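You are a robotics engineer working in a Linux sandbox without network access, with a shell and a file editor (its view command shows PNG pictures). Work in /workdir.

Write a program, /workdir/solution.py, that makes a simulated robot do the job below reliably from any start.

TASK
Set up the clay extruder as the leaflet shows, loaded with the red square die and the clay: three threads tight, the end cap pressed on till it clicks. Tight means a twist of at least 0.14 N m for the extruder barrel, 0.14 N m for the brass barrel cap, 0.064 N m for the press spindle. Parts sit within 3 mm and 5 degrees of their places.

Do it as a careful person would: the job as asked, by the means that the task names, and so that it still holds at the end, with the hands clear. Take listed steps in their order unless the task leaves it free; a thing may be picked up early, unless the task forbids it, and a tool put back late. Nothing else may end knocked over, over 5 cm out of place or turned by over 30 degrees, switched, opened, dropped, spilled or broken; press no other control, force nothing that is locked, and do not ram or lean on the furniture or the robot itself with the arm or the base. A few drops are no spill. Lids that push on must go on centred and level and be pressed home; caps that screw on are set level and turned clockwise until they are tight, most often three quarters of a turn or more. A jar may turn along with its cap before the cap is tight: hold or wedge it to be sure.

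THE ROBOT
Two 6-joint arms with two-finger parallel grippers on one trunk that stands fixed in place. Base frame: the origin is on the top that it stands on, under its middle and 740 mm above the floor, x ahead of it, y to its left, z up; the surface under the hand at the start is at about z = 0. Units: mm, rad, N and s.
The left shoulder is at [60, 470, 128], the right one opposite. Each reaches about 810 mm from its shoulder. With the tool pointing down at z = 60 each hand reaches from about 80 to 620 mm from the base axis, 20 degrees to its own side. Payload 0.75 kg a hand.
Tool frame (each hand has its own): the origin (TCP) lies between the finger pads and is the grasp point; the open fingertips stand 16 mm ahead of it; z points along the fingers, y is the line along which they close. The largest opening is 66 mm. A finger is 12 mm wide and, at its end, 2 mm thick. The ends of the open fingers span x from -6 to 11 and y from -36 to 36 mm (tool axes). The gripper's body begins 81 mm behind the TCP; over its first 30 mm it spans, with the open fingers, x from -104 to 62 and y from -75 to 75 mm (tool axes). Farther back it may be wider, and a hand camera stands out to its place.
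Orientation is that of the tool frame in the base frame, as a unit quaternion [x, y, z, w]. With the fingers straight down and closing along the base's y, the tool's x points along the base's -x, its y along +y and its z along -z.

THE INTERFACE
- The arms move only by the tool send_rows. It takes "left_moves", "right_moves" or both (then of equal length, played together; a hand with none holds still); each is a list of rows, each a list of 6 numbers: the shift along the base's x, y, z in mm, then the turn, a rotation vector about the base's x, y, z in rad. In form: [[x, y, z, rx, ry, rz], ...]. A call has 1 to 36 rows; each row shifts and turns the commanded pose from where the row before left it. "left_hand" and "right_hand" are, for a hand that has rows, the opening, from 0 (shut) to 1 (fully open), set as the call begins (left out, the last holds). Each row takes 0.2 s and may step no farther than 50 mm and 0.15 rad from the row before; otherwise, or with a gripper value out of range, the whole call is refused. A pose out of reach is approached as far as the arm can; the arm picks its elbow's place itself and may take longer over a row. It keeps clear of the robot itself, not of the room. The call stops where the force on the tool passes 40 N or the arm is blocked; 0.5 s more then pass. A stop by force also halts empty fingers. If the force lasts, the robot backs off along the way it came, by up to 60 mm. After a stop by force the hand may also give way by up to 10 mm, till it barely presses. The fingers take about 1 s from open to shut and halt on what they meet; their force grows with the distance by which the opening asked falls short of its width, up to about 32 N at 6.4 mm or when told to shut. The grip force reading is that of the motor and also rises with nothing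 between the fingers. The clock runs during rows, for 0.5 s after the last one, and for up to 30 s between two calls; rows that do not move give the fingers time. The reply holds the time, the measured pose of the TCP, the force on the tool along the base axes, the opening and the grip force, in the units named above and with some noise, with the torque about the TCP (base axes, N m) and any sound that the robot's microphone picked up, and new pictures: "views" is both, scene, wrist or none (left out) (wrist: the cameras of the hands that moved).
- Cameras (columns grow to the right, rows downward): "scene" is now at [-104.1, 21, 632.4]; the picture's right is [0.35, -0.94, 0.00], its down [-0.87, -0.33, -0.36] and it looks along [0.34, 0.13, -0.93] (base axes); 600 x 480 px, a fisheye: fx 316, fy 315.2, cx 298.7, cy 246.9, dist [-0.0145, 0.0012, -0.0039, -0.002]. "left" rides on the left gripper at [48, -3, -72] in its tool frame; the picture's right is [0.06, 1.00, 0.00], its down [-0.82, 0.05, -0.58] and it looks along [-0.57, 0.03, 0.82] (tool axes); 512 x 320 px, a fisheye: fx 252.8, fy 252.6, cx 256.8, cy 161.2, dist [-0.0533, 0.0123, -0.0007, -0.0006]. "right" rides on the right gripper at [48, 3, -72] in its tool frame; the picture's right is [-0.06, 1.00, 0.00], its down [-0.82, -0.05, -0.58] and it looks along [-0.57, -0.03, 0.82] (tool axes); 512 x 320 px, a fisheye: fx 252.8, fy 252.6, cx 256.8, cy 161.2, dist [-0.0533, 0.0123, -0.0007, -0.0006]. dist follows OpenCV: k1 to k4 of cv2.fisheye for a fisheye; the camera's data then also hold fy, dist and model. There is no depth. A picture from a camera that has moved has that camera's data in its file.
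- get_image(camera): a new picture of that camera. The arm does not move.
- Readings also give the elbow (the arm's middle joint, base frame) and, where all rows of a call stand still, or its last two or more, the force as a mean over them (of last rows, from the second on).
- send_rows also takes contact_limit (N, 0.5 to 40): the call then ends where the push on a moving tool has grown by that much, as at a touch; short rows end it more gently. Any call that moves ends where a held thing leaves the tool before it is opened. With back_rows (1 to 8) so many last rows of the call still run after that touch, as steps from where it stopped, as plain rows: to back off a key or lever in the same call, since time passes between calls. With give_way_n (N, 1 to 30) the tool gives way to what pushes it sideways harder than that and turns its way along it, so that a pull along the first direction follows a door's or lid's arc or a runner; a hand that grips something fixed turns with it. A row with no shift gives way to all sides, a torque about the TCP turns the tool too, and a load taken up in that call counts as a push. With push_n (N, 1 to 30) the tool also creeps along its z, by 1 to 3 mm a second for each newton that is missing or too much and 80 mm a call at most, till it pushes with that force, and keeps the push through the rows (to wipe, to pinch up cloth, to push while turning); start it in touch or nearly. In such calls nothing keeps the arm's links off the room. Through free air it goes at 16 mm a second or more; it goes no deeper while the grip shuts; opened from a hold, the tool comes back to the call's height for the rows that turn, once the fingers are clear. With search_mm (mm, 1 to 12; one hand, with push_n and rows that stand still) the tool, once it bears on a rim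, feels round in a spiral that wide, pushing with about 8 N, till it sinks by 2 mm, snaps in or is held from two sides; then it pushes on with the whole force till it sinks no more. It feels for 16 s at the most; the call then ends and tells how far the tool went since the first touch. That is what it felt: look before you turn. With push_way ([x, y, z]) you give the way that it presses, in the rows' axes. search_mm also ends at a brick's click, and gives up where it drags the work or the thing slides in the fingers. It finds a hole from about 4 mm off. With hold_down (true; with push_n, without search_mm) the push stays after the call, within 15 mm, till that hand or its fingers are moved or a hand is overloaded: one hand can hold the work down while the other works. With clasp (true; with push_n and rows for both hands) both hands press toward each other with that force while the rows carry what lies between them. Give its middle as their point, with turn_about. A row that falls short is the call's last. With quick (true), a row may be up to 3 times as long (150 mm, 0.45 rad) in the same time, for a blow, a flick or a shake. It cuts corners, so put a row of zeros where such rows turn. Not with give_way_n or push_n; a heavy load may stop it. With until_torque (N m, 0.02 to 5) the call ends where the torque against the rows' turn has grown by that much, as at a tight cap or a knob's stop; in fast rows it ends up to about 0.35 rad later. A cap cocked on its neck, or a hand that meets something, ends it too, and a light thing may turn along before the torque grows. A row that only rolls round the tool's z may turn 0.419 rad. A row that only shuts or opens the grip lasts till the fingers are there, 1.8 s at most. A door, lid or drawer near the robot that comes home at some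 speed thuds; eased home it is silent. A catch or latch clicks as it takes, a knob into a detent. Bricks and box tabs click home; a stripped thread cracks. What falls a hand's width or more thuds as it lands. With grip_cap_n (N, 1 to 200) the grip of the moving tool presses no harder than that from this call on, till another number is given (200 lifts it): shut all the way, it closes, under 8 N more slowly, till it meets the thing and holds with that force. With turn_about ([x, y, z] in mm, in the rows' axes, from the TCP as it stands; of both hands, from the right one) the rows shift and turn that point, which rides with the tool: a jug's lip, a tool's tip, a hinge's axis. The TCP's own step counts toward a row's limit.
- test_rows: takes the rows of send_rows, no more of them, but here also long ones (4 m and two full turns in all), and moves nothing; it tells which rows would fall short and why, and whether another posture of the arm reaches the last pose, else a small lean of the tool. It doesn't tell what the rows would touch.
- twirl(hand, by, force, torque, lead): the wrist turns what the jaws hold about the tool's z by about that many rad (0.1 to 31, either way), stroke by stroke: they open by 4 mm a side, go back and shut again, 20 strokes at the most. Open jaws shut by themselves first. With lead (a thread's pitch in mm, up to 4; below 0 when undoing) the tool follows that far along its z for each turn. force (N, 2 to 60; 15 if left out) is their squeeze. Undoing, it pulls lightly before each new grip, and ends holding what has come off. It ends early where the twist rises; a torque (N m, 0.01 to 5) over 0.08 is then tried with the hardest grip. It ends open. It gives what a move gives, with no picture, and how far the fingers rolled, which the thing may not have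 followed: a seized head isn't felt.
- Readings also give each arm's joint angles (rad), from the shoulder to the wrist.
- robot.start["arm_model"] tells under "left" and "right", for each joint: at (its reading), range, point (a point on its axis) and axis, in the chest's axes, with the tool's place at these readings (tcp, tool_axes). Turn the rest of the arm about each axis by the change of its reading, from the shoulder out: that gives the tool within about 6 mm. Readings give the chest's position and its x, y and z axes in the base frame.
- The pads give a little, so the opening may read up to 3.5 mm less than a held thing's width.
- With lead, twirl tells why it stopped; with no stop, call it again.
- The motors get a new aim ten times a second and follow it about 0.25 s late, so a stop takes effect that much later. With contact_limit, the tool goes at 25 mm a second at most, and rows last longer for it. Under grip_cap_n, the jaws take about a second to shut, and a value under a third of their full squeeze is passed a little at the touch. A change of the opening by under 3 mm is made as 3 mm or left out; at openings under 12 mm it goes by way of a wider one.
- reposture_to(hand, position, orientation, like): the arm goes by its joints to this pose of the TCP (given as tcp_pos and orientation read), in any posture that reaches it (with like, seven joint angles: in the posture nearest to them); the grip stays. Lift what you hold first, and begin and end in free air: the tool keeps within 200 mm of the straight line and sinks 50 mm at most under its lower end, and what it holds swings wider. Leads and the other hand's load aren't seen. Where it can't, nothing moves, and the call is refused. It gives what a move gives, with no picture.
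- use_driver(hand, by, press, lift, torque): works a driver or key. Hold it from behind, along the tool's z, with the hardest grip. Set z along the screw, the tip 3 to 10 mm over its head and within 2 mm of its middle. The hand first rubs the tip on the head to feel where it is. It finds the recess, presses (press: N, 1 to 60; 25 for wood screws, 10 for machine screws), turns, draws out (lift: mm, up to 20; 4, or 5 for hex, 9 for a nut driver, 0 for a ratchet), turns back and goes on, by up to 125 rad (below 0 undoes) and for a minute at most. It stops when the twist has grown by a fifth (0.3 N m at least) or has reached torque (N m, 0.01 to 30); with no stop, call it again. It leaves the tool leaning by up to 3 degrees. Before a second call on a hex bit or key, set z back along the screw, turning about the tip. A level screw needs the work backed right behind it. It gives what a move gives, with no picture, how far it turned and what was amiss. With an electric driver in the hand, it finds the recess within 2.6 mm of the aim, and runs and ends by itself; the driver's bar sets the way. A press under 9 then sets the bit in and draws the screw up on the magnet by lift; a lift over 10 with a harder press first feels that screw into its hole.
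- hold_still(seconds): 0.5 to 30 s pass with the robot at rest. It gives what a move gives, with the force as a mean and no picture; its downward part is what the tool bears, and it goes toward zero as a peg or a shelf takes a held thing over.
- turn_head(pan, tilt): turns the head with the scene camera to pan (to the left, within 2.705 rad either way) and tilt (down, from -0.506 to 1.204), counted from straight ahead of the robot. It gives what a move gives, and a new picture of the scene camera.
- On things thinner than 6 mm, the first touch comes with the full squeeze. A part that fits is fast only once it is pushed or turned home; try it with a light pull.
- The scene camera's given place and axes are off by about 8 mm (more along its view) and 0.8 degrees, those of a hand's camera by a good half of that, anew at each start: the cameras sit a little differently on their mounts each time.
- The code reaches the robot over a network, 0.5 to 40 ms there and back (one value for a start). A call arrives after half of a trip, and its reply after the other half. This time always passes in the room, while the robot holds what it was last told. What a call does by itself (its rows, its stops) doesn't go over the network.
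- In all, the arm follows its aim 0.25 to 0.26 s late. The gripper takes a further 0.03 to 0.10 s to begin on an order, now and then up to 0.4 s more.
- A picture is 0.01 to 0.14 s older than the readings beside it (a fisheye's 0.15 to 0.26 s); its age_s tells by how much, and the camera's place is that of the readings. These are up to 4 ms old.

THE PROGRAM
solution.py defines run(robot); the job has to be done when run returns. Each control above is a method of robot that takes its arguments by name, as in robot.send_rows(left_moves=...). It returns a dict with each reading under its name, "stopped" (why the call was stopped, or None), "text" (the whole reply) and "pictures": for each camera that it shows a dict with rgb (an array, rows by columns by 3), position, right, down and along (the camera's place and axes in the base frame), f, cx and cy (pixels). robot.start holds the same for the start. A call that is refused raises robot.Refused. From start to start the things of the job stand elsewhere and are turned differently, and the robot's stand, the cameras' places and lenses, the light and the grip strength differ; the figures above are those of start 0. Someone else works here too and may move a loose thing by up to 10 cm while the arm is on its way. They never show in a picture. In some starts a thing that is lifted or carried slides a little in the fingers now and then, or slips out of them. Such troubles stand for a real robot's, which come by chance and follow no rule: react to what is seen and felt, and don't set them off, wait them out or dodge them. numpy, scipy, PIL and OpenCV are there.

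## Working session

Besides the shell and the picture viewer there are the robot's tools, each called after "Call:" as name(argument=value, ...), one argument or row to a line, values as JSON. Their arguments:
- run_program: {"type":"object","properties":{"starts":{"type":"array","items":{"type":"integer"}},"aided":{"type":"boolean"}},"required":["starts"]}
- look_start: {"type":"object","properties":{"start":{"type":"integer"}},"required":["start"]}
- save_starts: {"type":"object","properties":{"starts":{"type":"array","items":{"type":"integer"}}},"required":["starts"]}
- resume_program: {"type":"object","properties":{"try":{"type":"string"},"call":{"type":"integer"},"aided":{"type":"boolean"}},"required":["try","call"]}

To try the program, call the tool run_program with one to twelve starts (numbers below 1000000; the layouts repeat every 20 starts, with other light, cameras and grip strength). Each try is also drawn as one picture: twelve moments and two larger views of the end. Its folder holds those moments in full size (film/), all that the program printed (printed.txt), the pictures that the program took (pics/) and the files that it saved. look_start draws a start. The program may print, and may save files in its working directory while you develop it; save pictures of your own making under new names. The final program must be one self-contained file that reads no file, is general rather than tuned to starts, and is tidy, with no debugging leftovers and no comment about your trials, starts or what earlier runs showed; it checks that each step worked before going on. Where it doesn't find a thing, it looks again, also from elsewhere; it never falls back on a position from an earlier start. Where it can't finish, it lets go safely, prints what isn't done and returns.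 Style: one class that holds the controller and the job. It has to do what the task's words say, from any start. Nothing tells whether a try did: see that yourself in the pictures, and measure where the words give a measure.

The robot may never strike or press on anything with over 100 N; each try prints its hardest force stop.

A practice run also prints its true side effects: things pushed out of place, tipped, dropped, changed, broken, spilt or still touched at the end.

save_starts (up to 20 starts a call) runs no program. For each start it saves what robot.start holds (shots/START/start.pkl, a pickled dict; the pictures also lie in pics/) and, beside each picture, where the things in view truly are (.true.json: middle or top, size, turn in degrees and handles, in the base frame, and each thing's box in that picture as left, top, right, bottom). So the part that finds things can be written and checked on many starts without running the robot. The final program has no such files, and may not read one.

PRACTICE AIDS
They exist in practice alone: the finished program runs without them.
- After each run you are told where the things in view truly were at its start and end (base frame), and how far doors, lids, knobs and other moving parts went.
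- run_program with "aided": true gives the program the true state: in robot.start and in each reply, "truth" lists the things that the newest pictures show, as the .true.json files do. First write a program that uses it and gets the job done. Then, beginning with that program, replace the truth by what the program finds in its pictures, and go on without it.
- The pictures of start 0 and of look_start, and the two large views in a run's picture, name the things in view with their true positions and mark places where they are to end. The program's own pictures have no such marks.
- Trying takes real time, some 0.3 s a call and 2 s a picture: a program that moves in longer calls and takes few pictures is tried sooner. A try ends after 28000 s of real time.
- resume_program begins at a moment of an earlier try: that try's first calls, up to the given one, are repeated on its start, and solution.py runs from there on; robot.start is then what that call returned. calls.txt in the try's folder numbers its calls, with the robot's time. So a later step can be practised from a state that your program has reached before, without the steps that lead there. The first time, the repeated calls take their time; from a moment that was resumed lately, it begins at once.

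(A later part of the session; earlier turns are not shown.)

Call:
resume_program(
  try="023_start0",
  call=345,
  aided=true,
)

```text
start 0: the program ran to its end; ended at 964 s after 114 calls; force stops 0; side effects: none; picture: runs/024_start0/film.png
truly, at the start (base frame, mm): catch tray middle [354.0, 218.0, 9.0], turned -155.0 degrees; square die middle [488.0, 328.0, 9.0], turned -71.0 degrees; terracotta clay roll middle [33.0, 147.0, 25.0], turned 127.0 degrees; piston middle [124.0, 51.0, 16.0], turned -53.0 degrees; hand wheel middle [221.0, -119.0, 7.0], turned -129.0 degrees; extruder barrel middle [344.0, 399.0, 44.0], turned 6.0 degrees; brass barrel cap middle [275.0, 95.0, 18.0], turned 75.0 degrees; press spindle middle [322.0, -168.0, 51.0], turned -82.0 degrees; end cap middle [205.0, -241.0, 8.0], turned 87.0 degrees; spindle block middle [322.0, -168.0, 16.0], turned -82.0 degrees; round die middle [250.0, 180.0, 9.0], turned -90.0 degrees; triangle die middle [250.0, 320.0, 9.0], turned -90.0 degrees; leaflet middle [610.0, 28.0, 133.0], turned -93.0 degrees
truly, at the end (base frame, mm): catch tray middle [354.0, 218.0, 9.0], turned -155.0 degrees; piston middle [351.0, -20.0, 144.0], turned -87.0 degrees; hand wheel middle [168.0, -175.0, 7.0], turned -131.0 degrees; extruder barrel middle [350.0, -20.0, 104.0], turned -3.0 degrees; brass barrel cap middle [350.0, -20.0, 157.0], turned 101.0 degrees; press spindle middle [350.0, -20.0, 207.0], turned -54.0 degrees; end cap middle [205.0, -241.0, 8.0], turned 87.0 degrees; triangle die middle [250.0, 320.0, 9.0], turned -90.0 degrees; round die middle [250.0, 180.0, 9.0], turned -90.0 degrees; spindle block middle [322.0, -168.0, 16.0], turned -82.0 degrees
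EXC =j.bring(arm); j.mark('over_'+name); log(name,np.degrees(yaw),j.lower(arm,yaw,st.rest),j.foot(arm),j.ft(arm)); j.send(arm,[STILL],views='wrist'); log(j.tr(name),j.tr('spindle')); j.mark(name)
                                              ~~~~~~~^^^^^
  File "/workdir/work/job.py", line 1146, in bring
    name = arm.held
           ^^^^^^^^
AttributeError: 'NoneType' object has no attribute 'held'
```

```bash
cd /workdir; work/lg "fit |  go |CHECKP|tw [0-2]" 200
```

```text
/workdir/runs/024_start0/
[346] ([350.0, -20.0, 219.0], -51.0, 0, [174.0, 263.0]) [  1.    2.3 173.6]
[398] tw 3.155 [0.03, 0.04] [0.16, -0.02] [ -0.8  -0.4 164.6] 20.9 
[399] tw 3.305 [-0.07, 0.03] [0.05, -0.02] [ -1.7   0.9 163.9] 20.9 
[404] tw 3.544 [-0.08, 0.0] [0.03, -0.04] [ -2.2  -1.1 162.9] 20.9 
[405] tw 3.694 [-0.07, 0.06] [0.03, 0.02] [ -3.2   0.9 162.2] 20.9 
[410] tw 3.841 [-0.06, 0.08] [0.04, 0.04] [ -0.2  -0.5 160.5] 20.5 
[412] tw 3.857 [-0.1, 0.13] [-0.0, 0.08] [ -0.5  -0.  160.6] 20.5 ([350.0, -20.0, 207.0], -38.0, 0, [162.0, 251.0])
[414] tw 3.873 [0.02, 0.16] [0.11, 0.1] [ -0.3  -0.2 160.5] 20.5 ([350.0, -20.0, 207.0], -43.0, 0, [162.0, 251.0])
[415] tw 3.889 [-0.12, 0.11] [-0.03, 0.05] [ -0.4  -0.3 160.2] 20.5 
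[417] tw 3.905 [0.07, 0.31] [0.17, 0.25] [ -0.1  -0.2 160. ] 20.3 ([350.0, -20.0, 207.0], -51.0, 0, [162.0, 251.0])
[419] tw 3.92 [0.08, 0.31] [0.18, 0.24] [  0.2  -0.2 160.1] 20.3 ([350.0, -20.0, 207.0], -54.0, 0, [162.0, 251.0])
[421] tw 3.936 [0.09, 0.3] [0.19, 0.23] [  0.2   0.2 160.1] 20.7 ([350.0, -20.0, 207.0], -54.0, 0, [162.0, 251.0])
[423] tw 3.952 [0.02, 0.21] [0.11, 0.14] [  0.8   0.4 160.5] 20.9 ([350.0, -20.0, 207.0], -54.0, 0, [162.0, 251.0])
[425] tw 3.968 [-0.06, 0.21] [0.04, 0.14] [  0.4   0.5 160.5] 20.7 ([350.0, -20.0, 207.0], -54.0, 0, [162.0, 251.0])
[427] tw 3.984 [-0.02, 0.18] [0.07, 0.11] [ -0.1   0.2 160.5] 20.5 ([350.0, -20.0, 207.0], -54.0, 0, [162.0, 251.0])
[429] tw 4.0 [0.1, 0.38] [0.19, 0.31] [  0.3  -0.2 160.4] 20.3 ([350.0, -20.0, 207.0], -54.0, 0, [162.0, 251.0])
[433] left spindle ([350.0, -20.0, 207.0], -54.0, 0, [162.0, 251.0])
[434] hex 36.0 ([350.0, -20.0, 207.0], -54.0, 0, [162.0, 251.0])
[440] RETRY the wheel is not where it was
[448] RETRY the wheel is not where it was
[456] RETRY the wheel is not where it was
[459] Traceback (most recent call last):
  File "/workdir/work/dev.py", line 96, in guard
    try: f()
         ~^^
  File "solution.py", line 22, in go
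    j.mark('pre_'+name); arm=j.get(name); yaw=j.bring(arm); j.mark('over_'+name); log(name,np.degrees(yaw),j.lower(arm,yaw,st.rest),j.foot(arm),j.ft(arm)); j.send(arm,[STILL],views='wrist'); log(j.tr(
                                              ~~~~~~~^^^^^
  File "/workdir/work/job.py", line 1146, in bring
    name = arm.held
           ^^^^^^^^
AttributeError: 'NoneType' object has no attribute 'held'
```

```bash
cd /workdir; ls work work/src runs; cat solution.py; cat work/build.sh
```

```text
runs:
002_start0
003_start12
004_start0
005_start0
005_start13
005_start19
005_start4
005_start6
005_start8
006_start6
006_start8
009_start4
010_start0
011_start0
012_start0
013_start6
014_start6
015_start0
016_start0
017_start0
017_start4
018_start0
018_start8
019_start8
020_start8
021_start0
022_start0
022_start4
023_start0
023_start4
024_start0

work:
V.pkl
V2.pkl
V3.pkl
__pycache__
a.png
b.png
ba.py
ba2.py
build.sh
cam.py
col.py
core.py
dev.py
fing.py
fing2.py
fr.py
job.py
kin.py
kin2.py
lag.py
lf.py
lg
lib0.py
m.py
m2.py
m3.py
mont.py
mounts.pkl
sag.py
sc0.png
sc1.png
sc2.png
sc3.png
sc4.png
selfc.py
src
stand.py
t_survey.py
truth.json

work/src:
00_geometry.py
10_shapes.py
20_things.py
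30_vision.py
40_arm.py
50_motion.py
60_seeing.py
70_handling.py
80_fitting.py
import sys; sys.path.insert(0,'/workdir/work')
from dev import *
class J(Dev):
    def trace(s,arm,name,turned,felt):
        g=felt[-1]-np.median(felt[:-1] or felt,0); t=''
        if g[1]>.07: s.send(arm,[STILL],views='wrist'); t=s.tr(name)
        log('tw',round(turned/TURN,3),felt[-1].round(2).tolist(),g.round(2).tolist(),s.foot(arm),s.opening(arm),t)
        s.cnt=getattr(s,'cnt',0)+(g[1]>.15)
        return s.cnt>=4
def run(robot):
    j=J(Proxy(robot))
    def go():
        j.restore('023_start0','spindle'); arm=j.arms[1]; name='spindle'; yaw=yaw_of(inv(j.stand)@j.tool(arm)@arm.grip)
        j.send(arm,[STILL],views='wrist'); log(j.tr(name),j.foot(arm))
        def done(arm,name,yaw):
            j.let_go(arm); j.fitted[name]=standing(0,0,STEPS[name].seat,yaw); j.sight_stand(j.hand_view(arm)); log('left',name,j.tr(name))
        j.screw(arm,yaw); done(arm,name,0); v=j.hand_view(arm)
        j.fitted[name]=inv(j.stand)@j.turned_right(v,name,j.stand@j.fitted[name],1); log('hex',np.degrees(yaw_of(j.fitted[name])),j.tr(name))
        for name in ('wheel','end cap'):
            st=STEPS[name]
            for a in j.arms: j.park(a)
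            j.mark('pre_'+name); arm=j.get(name); yaw=j.bring(arm); j.mark('over_'+name); log(name,np.degrees(yaw),j.lower(arm,yaw,st.rest),j.foot(arm),j.ft(arm)); j.send(arm,[STILL],views='wrist'); log(j.tr(name),j.tr('spindle')); j.mark(name)
            if name=='wheel':
                for k in range(7):
                    if j.foot(arm)[2]<st.rest+2: break
                    yaw-=.17; j.follow(arm,j.around(arm,np.outer([st.rest+2]*3,UP),yaw+np.array([.11,.055,0]),inv(arm.grip)),ease=2,views='wrist'); log('turn',j.foot(arm),j.tr(name))
            if name=='end cap':
                q=j.posture(arm)
                for f in (5,10,15,20,25,30):
                    j.follow(arm,[q],ease=4,push=f,views='wrist'); log('push',f,j.foot(arm),j.ft(arm),j.tr(name),j.txt()[60:])
            done(arm,name,yaw)
    guard(go)
#!/bin/bash
cat /workdir/work/src/*.py > /workdir/work/job.py
```

```bash
cd /workdir/work; cat src/00_geometry.py src/10_shapes.py src/20_things.py
```

```text
"""Sets up the clay extruder as its leaflet shows.

The head camera finds the stand and the parts. Each hand then calibrates itself on the stand, picks a
part under its own camera, measures how the part lies in the fingers and fits it with a gentle push.
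Units are mm, rad, N and s; a pose is a 4 x 4 matrix.
"""
from types import SimpleNamespace as Record

import cv2
import numpy as np
from numpy.linalg import norm
from scipy.spatial.transform import Rotation

TURN = 2 * np.pi
UP = np.array([0.0, 0.0, 1.0])


# ---------------------------------------------------------------- poses

def pose(place=(0, 0, 0), turn=np.eye(3)):
    place, turn = np.asarray(place, float), np.asarray(turn, float)
    result = np.zeros(np.broadcast_shapes(place.shape[:-1], turn.shape[:-2]) + (4, 4))
    result[..., :3, :3], result[..., :3, 3], result[..., 3, 3] = turn, place, 1
    return result


def about(axis, angle):
    """The rotation (or many of them) about axis 0, 1 or 2."""
    angle = np.asarray(angle, float)
    i, j = (axis + 1) % 3, (axis + 2) % 3
    result = np.zeros(angle.shape + (3, 3))
    result[..., axis, axis] = 1
    result[..., i, i] = result[..., j, j] = np.cos(angle)
    result[..., j, i], result[..., i, j] = np.sin(angle), -np.sin(angle)
    return result


def standing(x=0.0, y=0.0, z=0.0, yaw=0.0):
    return pose((x, y, z), about(2, yaw))


def yaw_of(frame):
    return np.arctan2(frame[1, 0] - frame[0, 1], frame[0, 0] + frame[1, 1])


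def inv(frame):
    return np.linalg.inv(frame)


def apply(frame, points):
    return np.asarray(points, float) @ frame[:3, :3].T + frame[:3, 3]


def twist(step):
    """The pose of a shift and a rotation vector."""
    return pose(step[:3], cv2.Rodrigues(np.array(step[3:6], float))[0])


def untwist(frame):
    return np.r_[frame[:3, 3], Rotation.from_matrix(frame[:3, :3]).as_rotvec()]


def wrap(angle, period=TURN):
    return (angle + period / 2) % period - period / 2


def lattice(*axes):
    return np.stack(np.meshgrid(*axes), -1).reshape(-1, len(axes))


def span(reach, step):
    count = int(reach / step)
    return np.arange(-count, count + 1) * float(step)


# ---------------------------------------------------------------- shapes

def tube(outer, low, high, inner=0.0):
    return Record(kind='tube', outer=outer, inner=inner, low=low, high=high)


def prism(corners, low, high, sharp=True):
    return Record(kind='prism', corners=np.array(corners, float), low=low, high=high, sharp=sharp)


def box(x0, x1, y0, y1, low, high):
    return prism([(x0, y0), (x1, y0), (x1, y1), (x0, y1)], low, high)


def mark(corners, height):
    """A closed line on a level face, such as the edge of a hole."""
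    return Record(kind='mark', corners=np.array(corners, float), low=height, high=height, sharp=False)


def ngon(count, radius, phase=0.0, middle=(0, 0)):
    angles = phase + np.arange(count) * TURN / count
    return np.c_[radius * np.cos(angles), radius * np.sin(angles)] + middle


def rounded(half_length, half_width, radius):
    """The corners of an oblong whose own corners are rounded."""
    arc = ngon(8, radius)[:3] + (half_length - radius, half_width - radius)
    half = np.vstack([arc, arc[::-1] * (-1, 1)])
    return np.vstack([half, -half])


def lifted(solids, height, yaw=0.0):
    result = [Record(**{**vars(s), 'low': s.low + height, 'high': s.high + height}) for s in solids]
    for solid in result:
        if solid.kind != 'tube':
            solid.corners = solid.corners @ about(2, yaw)[:2, :2].T
    return result


def outline(solids, eye, step):
    """Points along the edges and contours that the eye may see, with their directions."""
    points, ways = [], []

    def shares(length):
        count = max(2, int(length / step))
        return (np.arange(count) + 0.5) / count

    def line(start, end):
        way = np.subtract(end, start)
        if norm(way) > 0.5:
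            share = shares(norm(way))
            points.append(start + share[:, None] * way)
            ways.append(np.tile(way / norm(way), (len(share), 1)))

    for solid in solids:
        heights = {solid.low, solid.high}
        if solid.kind == 'tube':
            for radius in {solid.inner, solid.outer} - {0}:
                angles = shares(TURN * radius) * TURN
                for z in heights:
                    points.append(np.c_[radius * np.cos(angles), radius * np.sin(angles), np.full(len(angles), z)])
                    ways.append(np.c_[-np.sin(angles), np.cos(angles), 0 * angles])
            half = np.arccos(solid.outer / max(norm(eye[:2]), solid.outer))
            for angle in np.arctan2(eye[1], eye[0]) + np.array([-half, half]):
                foot = solid.outer * np.array([np.cos(angle), np.sin(angle)])
                line(np.r_[foot, solid.low], np.r_[foot, solid.high])
        else:
            for start, end in zip(solid.corners, np.roll(solid.corners, -1, 0)):
                if solid.sharp:
                    line(np.r_[start, solid.low], np.r_[start, solid.high])
                for z in heights:
                    line(np.r_[start, z], np.r_[end, z])
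    return np.vstack(points), np.vstack(ways)


def sides(corners):
    """Outward normals and offsets of a polygon's sides."""
    along = np.roll(corners, -1, 0) - corners
    normals = np.c_[along[:, 1], -along[:, 0]] / norm(along, axis=1)[:, None]
    return normals, (corners * normals).sum(1)


def hidden(solids, points, eye):
    """Tells for each point whether a solid lies between it and the eye."""
    ray = eye - points
    length = norm(ray, axis=1)
    ray = ray / length[:, None] + 1e-9
    result = np.zeros(len(points), bool)
    for solid in solids:
        if solid.kind == 'mark':
            continue
        ends = (np.array([[solid.low + 0.02], [solid.high - 0.02]]) - points[:, 2]) / ray[:, 2]
        first, last = np.maximum(ends.min(0), 0), np.minimum(ends.max(0), length)
        if solid.kind == 'tube':
            flat = (ray[:, :2] ** 2).sum(1)
            nearest = -(points[:, :2] * ray[:, :2]).sum(1) / flat
            inside = 0
            for radius, sign in ((solid.outer - 0.05, 1), (solid.inner + 0.05, -1)):
                half = np.sqrt(np.maximum(nearest ** 2 + (radius ** 2 - (points[:, :2] ** 2).sum(1)) / flat, 0))
                inside += sign * np.maximum(np.minimum(last, nearest + half) - np.maximum(first, nearest - half), 0)
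        else:
            normals, offsets = sides(solid.corners)
            rate = ray[:, :2] @ normals.T + 1e-12
            cross = (offsets - 0.05 - points[:, :2] @ normals.T) / rate
            inside = (np.minimum(last, np.where(rate > 0, cross, np.inf).min(1))
                      - np.maximum(first, np.where(rate < 0, cross, -np.inf).max(1)))
        result |= inside > 0.3
    return result


def distance(solids, points):
    """How far each point lies outside the solids; tubes count as full."""
    result = np.full(points.shape[:-1], np.inf)
    for solid in solids:
        if solid.kind == 'mark':
            continue
        if solid.kind == 'tube':
            level = np.hypot(points[..., 0], points[..., 1]) - solid.outer
        else:
            normals, offsets = sides(solid.corners)
            level = (points[..., :2] @ normals.T - offsets).max(-1)
        upright = np.maximum(solid.low - points[..., 2], points[..., 2] - solid.high)
        outside = np.hypot(np.maximum(level, 0), np.maximum(upright, 0))
        result = np.minimum(result, outside + np.minimum(np.maximum(level, upright), 0))
    return result


# ---------------------------------------------------------------- the things

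def kind(solids, patch, colour, spread, folds=0):
    """A thing as it stands on the table.

    patch is the solid that shows its colour: brightness, red and blue as logarithms against the table.
    folds is its rotational symmetry (0: round).
    """
    return Record(solids=solids, patch=patch, colour=np.array(colour), spread=np.array(spread), folds=folds,
                  height=max(solid.high for solid in solids))


STAND = ([box(-110.2, 59.2, -61.6, 61.6, 0, 8), box(-25.4, 23.8, 27.5, 37.7, 8, 50),
          box(-25.4, 23.8, -37.7, -27.5, 8, 50), tube(41, 50, 60, 12.8), tube(22.8, 60, 68, 18.7)]
         + [prism(ngon(6, 6, TURN / 12, middle), 8, 11.8) for middle in lattice((-96.1, 46.2), (-49.2, 49.2))])
TRAY = [prism(rounded(65, 25, 5), 0, 18, sharp=False), mark(rounded(62.5, 22.5, 3), 18)]
DIE = tube(17.75, 0, 18)
WHEEL = [prism(ngon(16, np.tile([25.7, 28.8], 8)), 0, 14), mark(ngon(6, 6.2, TURN / 4), 14)]
SPINDLE = [tube(5.2, 0, 51), tube(10.7, 51, 65.2), prism(ngon(6, 5.6), 65.2, 78.6), tube(3.5, 78.6, 89)]
BLOCK = box(-30, 30, -30, 30, 0, 32)
SPINDLE_IN_BLOCK = 6.0
LEAFLET_LEAN = np.arctan2(145, 265)
LEAFLET_FACE = pose((-86, 0, 0), about(1, LEAFLET_LEAN - TURN / 4))
LEAFLET_SHEET = box(0, 302, -210, 210, -1, 0)

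KINDS = {
    'stand': kind(STAND, STAND[0], (-0.36, -0.44, -0.02), (0.3, 0.16, 0.12), folds=1),
    'tray': kind(TRAY, TRAY[0], (0.4, -0.05, 0.11), (0.16, 0.07, 0.08), folds=2),
    'block': kind([BLOCK], BLOCK, (0.1, 0.13, -0.19), (0.25, 0.06, 0.08), folds=4),
    'cap': kind([tube(28.8, 0, 14.7), tube(15.7, 14.7, 36, 5.3)], tube(28, 0, 15),
                (-0.35, 0.17, -0.62), (0.3, 0.09, 0.17)),
    'wheel': kind(WHEEL, tube(27, 0, 14), (-0.72, -0.05, 0.14), (0.22, 0.07, 0.09), folds=2),
    'barrel': kind([tube(27.7, 0, 9.7, 18.2), tube(23.15, 9.7, 88, 18.2)], tube(17.5, 88, 88),
                   (-0.72, -0.04, 0.11), (0.3, 0.07, 0.09)),
    'clay': kind([tube(17.5, 0, 49)], tube(17.5, 0, 49), (-0.15, 0.37, -0.09), (0.25, 0.08, 0.07)),
    'die': kind([DIE, mark(ngon(4, 9), 18)], DIE, (-0.17, 0.6, 0.04), (0.27, 0.13, 0.07), folds=4),
    'round die': kind([DIE], DIE, (-0.15, -0.28, 0.45), (0.27, 0.11, 0.14)),
    'triangle die': kind([DIE], DIE, (0.0, 0.1, -0.58), (0.25, 0.07, 0.16)),
    'piston': kind([tube(18.1, 0, 12), tube(6.5, 12, 32)], tube(18.1, 0, 12), (0.36, -0.05, 0.11), (0.2, 0.07, 0.08)),
    'end cap': kind([tube(9.8, 0, 14.3)], tube(9.8, 0, 14), (-0.11, 0.51, -0.17), (0.25, 0.11, 0.07)),
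    'spindle': kind(SPINDLE, SPINDLE[1], (-0.2, -0.04, 0.1), (0.35, 0.06, 0.07), folds=6),
}


def step_of(tips, width, force, touch, rest, seat, ways=0, behind=0.0, pitch=0.0, twist_needed=None):
    """How a part is gripped and fitted.

    tips: height of the fingertips above its foot; ways: the number of ways round to grip it (0: any);
    behind: how far behind its middle it is gripped. The heights of its foot on the extruder: touch, where it
    can first bear on a rim; rest, where the hand sets it down; seat, where it ends.
    """
    return Record(tips=tips, width=width, force=force, touch=touch, rest=rest, seat=seat, ways=ways, behind=behind,
                  pitch=pitch, twist_needed=twist_needed)


STEPS = {
    'tray': step_of(6, 50, 20, 8, 8, 8, ways=2, behind=44),
    'die': step_of(10, 35.5, 20, 68, 61.5, 60),
    'barrel': step_of(60, 46.3, 32, 68, 66, 60, pitch=2, twist_needed=0.14),
    'clay': step_of(36, 35, 5, 148, 114, 78),
    'piston': step_of(15, 13, 20, 148, 133, 128),
    'cap': step_of(19, 31.4, 32, 148, 145, 139, pitch=2, twist_needed=0.14),
    'spindle': step_of(51.5, 21.4, 32, 175, 174, 162, pitch=3, twist_needed=0.064),
    'wheel': step_of(2, 52.5, 20, 251, 227.5, 227, ways=8),
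    'end cap': step_of(3, 19.6, 20, 251, 245, 241),
}
TILTS = (0.0, 0.13, 0.26, 0.39, 0.52)
TRAY_SEAT, TRAY_SLIDE = -32.6, 82.0
TABLE_AREA = (-130, 620, -580, 580)
EXACT = (0.15, 0.15, 0.15, 0.001, 0.001, 0.001)
```

```bash
cd /workdir/work; cat src/30_vision.py src/40_arm.py
```

```text
# ---------------------------------------------------------------- pictures

def make_view(picture):
    """A picture as brightness, red and blue in logarithms, with its lens and a mask of what is of no use."""
    logs = np.log(cv2.GaussianBlur(picture['rgb'].astype(np.float32), (0, 0), 0.7) + 20)
    height, width = logs.shape[:2]
    rows, columns = np.mgrid[:height, :width]
    mask = np.hypot(columns - width / 2, rows - height / 2) > picture['f']
    mask[:3] = mask[-3:] = mask[:, :3] = mask[:, -3:] = True
    left, _, right = np.linalg.svd(np.c_[picture['right'], picture['down'], picture['along']])
    return Record(tones=np.dstack([logs.mean(2), logs[..., 0] - logs[..., 1], logs[..., 2] - logs[..., 1]]),
                  focal=np.array([picture['f'], picture['fy']]), middle=np.array([picture['cx'], picture['cy']]),
                  bend=picture['dist'], mask=mask.astype(np.uint8), given=pose(picture['position'], left @ right),
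                  flows={})


def project(view, points):
    """Pixels of points that are given in the fisheye's own axes."""
    radius = np.hypot(points[..., 0], points[..., 1]) + 1e-9
    angle = np.minimum(np.arctan2(radius, points[..., 2]), 1.5)
    scale = angle * np.polyval(np.r_[view.bend[::-1], 1], angle ** 2) / radius
    return view.middle + view.focal * points[..., :2] * scale[..., None]


def read_at(image, pixels, outside=0):
    """The image's values at a table (rows by columns by 2) of pixels."""
    return cv2.remap(image, pixels.astype(np.float32), None, cv2.INTER_LINEAR, borderValue=outside)


def silhouette(view, frame, solids):
    """The pixels that the solids cover; frame is their pose in the camera's axes."""
    image = np.zeros_like(view.mask)
    for solid in solids:
        points = apply(frame, outline([solid], inv(frame)[:3, 3], 4)[0])
        if (points[:, 2] > 0).sum() > 2:
            pixels = project(view, points[points[:, 2] > 0])
            cv2.fillConvexPoly(image, cv2.convexHull(pixels.round().astype(np.int32)), 1)
    return image


def grown(image, pixels):
    return cv2.dilate(image, cv2.getStructuringElement(cv2.MORPH_ELLIPSE, (2 * pixels + 1,) * 2))


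def likeness(view, thing):
    """How well each pixel has the thing's colour, from 0 to 1."""
    apart = (((view.tones - view.table - thing.colour) / thing.spread) ** 2).sum(2)
    return ((view.mask == 0) / (1 + (apart / 4.5) ** 3)).astype(np.float32)


def colour_score(view, frame, thing):
    """The share of the thing's colour inside its patch, less that around the thing."""
    like, free = likeness(view, thing), view.mask == 0
    patch = silhouette(view, frame, [thing.patch]) > 0
    whole = silhouette(view, frame, thing.solids)
    around = (grown(whole, 5) > grown(whole, 1)) & free
    if (patch & free).sum() < max(10, 0.3 * patch.sum()) or not around.any():
        return 0.0
    return like[patch & free].mean() - like[around].mean()


def edges_of(view, frame, solids, step, blockers=()):
    """The visible edge points of solids: their places, pixels, normals in the picture and weights.

    Solids that are given as a pair of arrays are ready points and directions.
    Blockers are pairs of solids and their pose in the camera's axes.
    """
    if isinstance(solids, tuple):
        points, ways = solids
        keep = np.ones(len(points), bool)
    else:
        points, ways = outline(solids, inv(frame)[:3, 3], step)
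        keep = ~hidden(solids, points, inv(frame)[:3, 3])
    for others, where in blockers:
        keep &= ~hidden(others, apply(inv(where) @ frame, points), inv(where)[:3, 3])
    pixels = project(view, apply(frame, points))
    along = (project(view, apply(frame, points + 0.1 * ways)) - pixels) * 10 * step
    length = norm(along, axis=1) + 1e-9
    keep &= read_at(view.mask, pixels[None], 1)[0] == 0
    normals = np.c_[-along[:, 1], along[:, 0]] / length[:, None]
    return points[keep], pixels[keep], normals[keep], np.minimum(length[keep] / 4, 1)


def flow(view, blur):
    """The blurred field of edge directions, as doubled angles."""
    if blur not in view.flows:
        dx, dy = (cv2.Sobel(view.tones, cv2.CV_32F, *order) / 8 for order in ((1, 0), (0, 1)))
        xx, xy, yy = (dx * dx).sum(2), (dx * dy).sum(2), (dy * dy).sum(2)
        strength = np.sqrt(xx + yy) + 1e-6
        gain = (view.mask == 0) / strength / (strength + 0.04)
        view.flows[blur] = cv2.GaussianBlur(np.dstack([(xx - yy) * gain, 2 * xy * gain]), (0, 0), blur)
    return view.flows[blur]


def shift_scores(view, frame, solids, shifts, blur, blockers=()):
    """How well the solids' edges lie on the picture's, for each shift along their own axes."""
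    points, _, normals, weights = edges_of(view, frame, solids, 4, blockers)
    if len(points) < 5:
        return np.zeros(len(shifts))
    doubled = np.c_[normals[:, 0] ** 2 - normals[:, 1] ** 2, 2 * normals.prod(1)] * weights[:, None] / weights.sum()
    return np.concatenate([
        np.einsum('spk,pk->s', read_at(flow(view, blur), project(view, apply(frame, points + some[:, None]))), doubled)
        for some in np.array_split(shifts, 1 + len(shifts) // 500)])


def best_shift(view, frame, solids, cov, blur, blockers):
    """The shift, among those that the covariance allows, which lays the edges best on the picture's."""
    eye = inv(frame)[:3, 3]
    step = 1.2 * blur * max(norm(eye), 60) / view.focal[0]
    axes = np.linalg.svd(eye[None])[2]
    reaches = 3 * np.sqrt(np.diag(axes @ cov @ axes.T))
    shifts = lattice(span(reaches[0], 2.5 * step), span(reaches[1], step), span(reaches[2], step)) @ axes
    unlikely = np.einsum('si,ij,sj->s', shifts, np.linalg.inv(cov + step ** 2 / 4 * np.eye(3)), shifts)
    shifts, unlikely = shifts[unlikely < 10], unlikely[unlikely < 10]
    return shifts[(shift_scores(view, frame, solids, shifts, blur, blockers) * (1 - 0.015 * unlikely)).argmax()], step


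def nearest_edges(view, pixels, normals, reach):
    """For each pixel the offset along its normal to the likeliest edge, and that edge's strength."""
    offsets = np.arange(-reach - 1.5, reach + 1.6, 0.5)
    line = pixels[:, None] + offsets[:, None] * normals[:, None]
    aside = 1.5 * np.c_[normals[:, 1], -normals[:, 0]][:, None]
    profile = sum(cv2.remap(view.tones, (line + side * aside).astype(np.float32), None, cv2.INTER_CUBIC,
                            borderMode=cv2.BORDER_REPLICATE) for side in (-1, 0, 1)) / 3
    slope = norm(profile[:, 4:] - profile[:, :-4], axis=2) / 2
    before, here, after, offsets = slope[:, :-2], slope[:, 1:-1], slope[:, 2:], offsets[3:-3]
    merit = ((here >= before) & (here > after) & (read_at(view.mask, line[:, 3:-3], 1) == 0)) * np.minimum(here, 0.08)
    merit = merit * np.exp(-0.5 * (offsets / (0.6 * reach)) ** 2)
    best = np.arange(len(pixels)), merit.argmax(1)
    fraction = 0.25 * (before - after)[best] / np.minimum((before - 2 * here + after)[best], -1e-9)
    found = merit[best] > 0
    return np.where(found, offsets[best[1]] + fraction, 0), np.where(found, here[best], 0)


def slopes(place, state):
    """The twist of the pose place(state) per unit of each number of the state."""
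    back = inv(place(state))
    steps = np.array([back @ place(state + step) - np.eye(4) for step in 1e-5 * np.eye(len(state))]) / 1e-5
    return np.vstack([steps[:, :3, 3].T, steps[:, 2, 1], steps[:, 0, 2], steps[:, 1, 0]])


def fit(view, solids, place, mean, cov, reaches, blockers=()):
    """Fits the solids' edges to the picture. place(state) is their pose in the camera's axes.

    The state has a Gaussian prior. After a coarse search the edges are sought within each of the reaches
    (pixels) in turn. Gives the new state, its covariance, the share of edges found, how much was seen and
    how odd the state is by the prior.
    """
    prior, moves = np.linalg.inv(cov), slopes(place, mean)[:3]
    spread = moves @ cov @ moves.T
    shift, coarseness = best_shift(view, place(mean), solids, spread, reaches[0] / 3, blockers)
    state = mean + cov @ moves.T @ np.linalg.solve(spread + coarseness ** 2 / 12 * np.eye(3), shift)
    for reach in reaches:
        frame = place(state)
        points, pixels, normals, weights = edges_of(view, frame, solids, 2, blockers)
        if weights.sum() < 4:
            return Record(state=mean, cov=cov, found=0.0, seen=0.0, odd=0.0)
        offsets, strength = nearest_edges(view, pixels, normals, reach)
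        rates = np.stack([((project(view, apply(frame @ twist(step), points)) - pixels) * normals).sum(1) / 1e-5
                          for step in 1e-5 * np.eye(6)], 1) @ slopes(place, state)
        trust = weights * np.clip((strength - 0.012) / 0.04, 0, 1) * min(2, 120 / weights.sum())
        step = np.zeros(len(state))
        for _ in range(4):
            pull = rates.T * trust / (1 + ((rates @ step - offsets) / (0.25 * reach)) ** 2) ** 1.5
            step = np.linalg.solve(pull @ rates + prior, pull @ offsets - prior @ (state - mean))
        state += step
    good = (abs(rates @ step - offsets) < 1) & (strength > 0.02)
    return Record(state=state, cov=np.linalg.inv(pull @ rates + prior), found=weights @ good / weights.sum(),
                  seen=weights.sum(), odd=np.sqrt((state - mean) @ prior @ (state - mean)))


def colour_peaks(view, camera, thing, area, count):
    """Standing poses within the area (x0, x1, y0, y1) where the thing's footprint best covers its colour."""
    cell, patch = 2.5, thing.patch
    xs, ys = np.arange(area[0], area[1], cell), np.arange(area[2], area[3], cell)
    ground = np.dstack([*np.meshgrid(xs, ys), np.full((len(ys), len(xs)), 0.3 * patch.low + 0.7 * patch.high)])
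    chart = read_at(likeness(view, thing), project(view, apply(inv(camera), ground)))
    size = patch.outer if patch.kind == 'tube' else norm(patch.corners, axis=1).max()
    cells = np.dstack(np.meshgrid(span(size + 12, cell), span(size + 12, cell), [(patch.low + patch.high) / 2]))
    yaws = [0.0] if patch.kind == 'tube' else span(min(np.pi / thing.folds, TURN / 4), TURN / 36)
    scores = []
    for yaw in yaws:
        gap = distance([patch], cells @ about(2, yaw))
        inside, around = gap <= 0, (gap > 4) & (gap < 11)
        scores.append(cv2.filter2D(chart, -1, inside / inside.sum() - 0.5 * around / around.sum()))
    best, which = np.max(scores, 0), np.argmax(scores, 0)
    peaks = []
    while len(peaks) < count and best.max() > 0.12:
        row, column = np.unravel_index(best.argmax(), best.shape)
        peaks.append(standing(xs[column], ys[row], 0, yaws[which[row, column]]))
        cv2.circle(best, (int(column), int(row)), int(max(size, 20) / cell), 0, -1)
    return peaks


# ---------------------------------------------------------------- the arms

UPPER_ARM, FOREARM, HAND = 306.0, 300.0, 200.0
LINK_TO_TOOL = about(1, TURN / 4)
DOWN = about(1, np.pi)
JOINT_RANGE = np.array([[-2.9, 0.2, -2.7, -1.3, 0.35, -2.9], [2.9, 2.2, -0.36, 1.3, 2.1, 2.9]])
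FULL_OPENING = 66.0
PINCH = np.array([2.5, 0.0, 10.0])
STIFFNESS = np.array([43, 265, 227, 10.4, 37, 10.4])
STILL = [0.0] * 6
WRIST_HOP = np.array([0, 0, 0, 0.007, 0.007, 0])
LOCAL_ERROR = np.array([0.7, 0.7, 0.7, 0.005, 0.005, 0.005])

# Straight edges of a finger in tool axes, y from its inner face: start, end and number of points.
FINGER_EDGES = [((7.77, 0.40, 17.21), (0.89, 0.12, 16.38), 6), ((-1.40, 0.29, 13.87), (-25.03, 6.99, -53.56), 30),
                ((9.56, 1.18, 15.81), (16.96, 18.34, -22.02), 24), ((8.59, 4.27, -28.0), (11.18, 5.85, -42.09), 10),
                ((12.45, 6.10, -44.36), (20.41, 7.02, -52.84), 8)]
FINGER_OUTLINE = np.array([(9.25, 0.46, 17.39), (-0.59, 0.06, 16.2), (-27.74, 7.76, -61.31), (-27.74, 60, -61.31),
                           (33, 60, -45), (30, 20, -45), (19.53, 24.3, -35.16)])

# Balls (x, y, z, radius) that fill a finger and the rest of the hand.
FINGER_BALLS = np.array([(0.5, 1.3, 15.5, 1.3), (4.5, 1.3, 15.5, 1.3), (8.3, 1.3, 15.8, 1.3), (0, 3, 8, 3),
                         (8, 3, 8, 3), (-2, 5.5, -3, 5), (8, 5.5, -3, 5), (-5, 10, -18, 8), (8, 10, -18, 8),
                         (-9, 15, -37, 11), (9, 15, -37, 11), (-14, 20, -60, 15), (12, 20, -60, 15)])
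HAND_BALLS = np.array([(x, y, -103, 24) for x in (-12, 12) for y in (-55, -28, 0, 28, 55)]
                      + [(52, 0, -80, 18), (-50, 0, -115, 32), (-80, 0, -120, 34), (0, 0, -150, 45), (0, 0, -200, 45)])


def forward(shoulder, joints):
    """The tool's pose and the elbow's place for one posture or many."""
    turn = about(2, joints[..., 0]) @ about(1, -joints[..., 1])
    elbow = shoulder + UPPER_ARM * turn[..., 0]
    turn = turn @ about(1, -joints[..., 2])
    wrist = elbow + FOREARM * turn[..., 0]
    turn = turn @ about(0, joints[..., 3]) @ about(1, joints[..., 4]) @ about(0, joints[..., 5])
    return pose(wrist + HAND * turn[..., 0], turn @ LINK_TO_TOOL), elbow


def inverse(shoulder, tools):
    """The postures for tool poses; out of reach, the arm is given as stretched."""
    wrist = tools[..., :3, 3] - HAND * tools[..., :3, 2] - shoulder
    bend = np.arccos(np.clip(((wrist ** 2).sum(-1) - UPPER_ARM ** 2 - FOREARM ** 2) / (2 * UPPER_ARM * FOREARM), -1, 1))
    swing = np.arctan2(wrist[..., 1], wrist[..., 0])
    rise = (np.arctan2(wrist[..., 2], norm(wrist[..., :2], axis=-1))
            + np.arctan2(FOREARM * np.sin(bend), UPPER_ARM + FOREARM * np.cos(bend)))
    rest = about(1, rise - bend) @ about(2, -swing) @ tools[..., :3, :3] @ LINK_TO_TOOL.T
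    return np.stack([swing, rise, -bend, np.arctan2(rest[..., 1, 0], -rest[..., 2, 0]),
                     np.arccos(np.clip(rest[..., 0, 0], -1, 1)), np.arctan2(rest[..., 0, 1], rest[..., 0, 2])], -1)


def within_range(joints, margin=0.0):
    return ((joints > JOINT_RANGE[0] + margin) & (joints < JOINT_RANGE[1] - margin)).all(-1)


def awkwardness(joints):
    """What a posture costs: a stretched elbow and a twisted wrist are avoided."""
    cost = (4 * np.maximum(joints[..., 2] + 0.75, 0) + 0.5 * joints[..., 3] ** 2 + 0.12 * joints[..., 5] ** 2
            + np.maximum(abs(joints[..., 5]) - 2.3, 0))
    return np.where(within_range(joints, 0.04), cost, np.inf)


def lead(joints, way):
    """By how much the command has to lead each joint, for its sag and for its friction in the way that it moves."""
    upper, fore = np.cos(joints[1]), np.cos(joints[1] + joints[2])
    sag = np.array([0, 13.5 * upper + 6.5 * fore, 9.5 * fore, 0, 0, 0])
    return (sag + way * np.array([1.8, 9.5 * upper + 7 * fore, 5.0, 2.4, 1.6, 2.0])) / 1000


def pointing(azimuth, tilt):
    """The tool's turn with the camera behind it as seen along the azimuth and the fingers tilted ahead."""
    return about(2, azimuth) @ about(1, -np.asarray(tilt)) @ DOWN


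def grasp_of(step, azimuth, tilt):
    """The tool's pose in a part's axes, for one azimuth or many."""
    height = step.tips + 7.4 * np.cos(tilt) + 6.8 * np.sin(tilt)
    return pose(turn=about(2, azimuth)) @ pose((-step.behind, 0, height), pointing(0, tilt)) @ pose(-PINCH)


def raised(frames, height):
    return pose(height * UP) @ frames


def both_fingers(points, opening):
    one = np.array(points, float)
    one[:, 1] += opening / 2
    other = one.copy()
    other[:, 1] *= -1
    return np.vstack([one, other])


def finger_edges(opening):
    points = np.vstack([np.linspace(*edge) for edge in FINGER_EDGES])
    ways = np.vstack([np.tile(np.subtract(end, start), (count, 1)) for start, end, count in FINGER_EDGES])
    return both_fingers(points, opening), both_fingers(ways / norm(ways, axis=1)[:, None], 0)


def finger_mask(view, mount, opening):
    image = np.zeros_like(view.mask)
    rim = np.vstack(np.linspace(FINGER_OUTLINE, np.roll(FINGER_OUTLINE, -1, 0), 8, axis=1))
    for finger in np.split(both_fingers(rim, opening), 2):
        cv2.fillPoly(image, [project(view, apply(inv(mount), finger)).round().astype(np.int32)], 1)
    return grown(image, 3)


def nominal_mount(side):
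    """The hand camera's pose in tool axes as drawn; side is 1 on the left and -1 on the right."""
    along = np.array([-0.573, 0.035 * side, 0.819])
    right = np.array([0.06 * side, 0.998, 0.0])
    right -= along * (right @ along)
    turn = np.c_[right, np.cross(along, right), along]
    return pose((48, -3 * side, -71), turn / norm(turn, axis=0))
```

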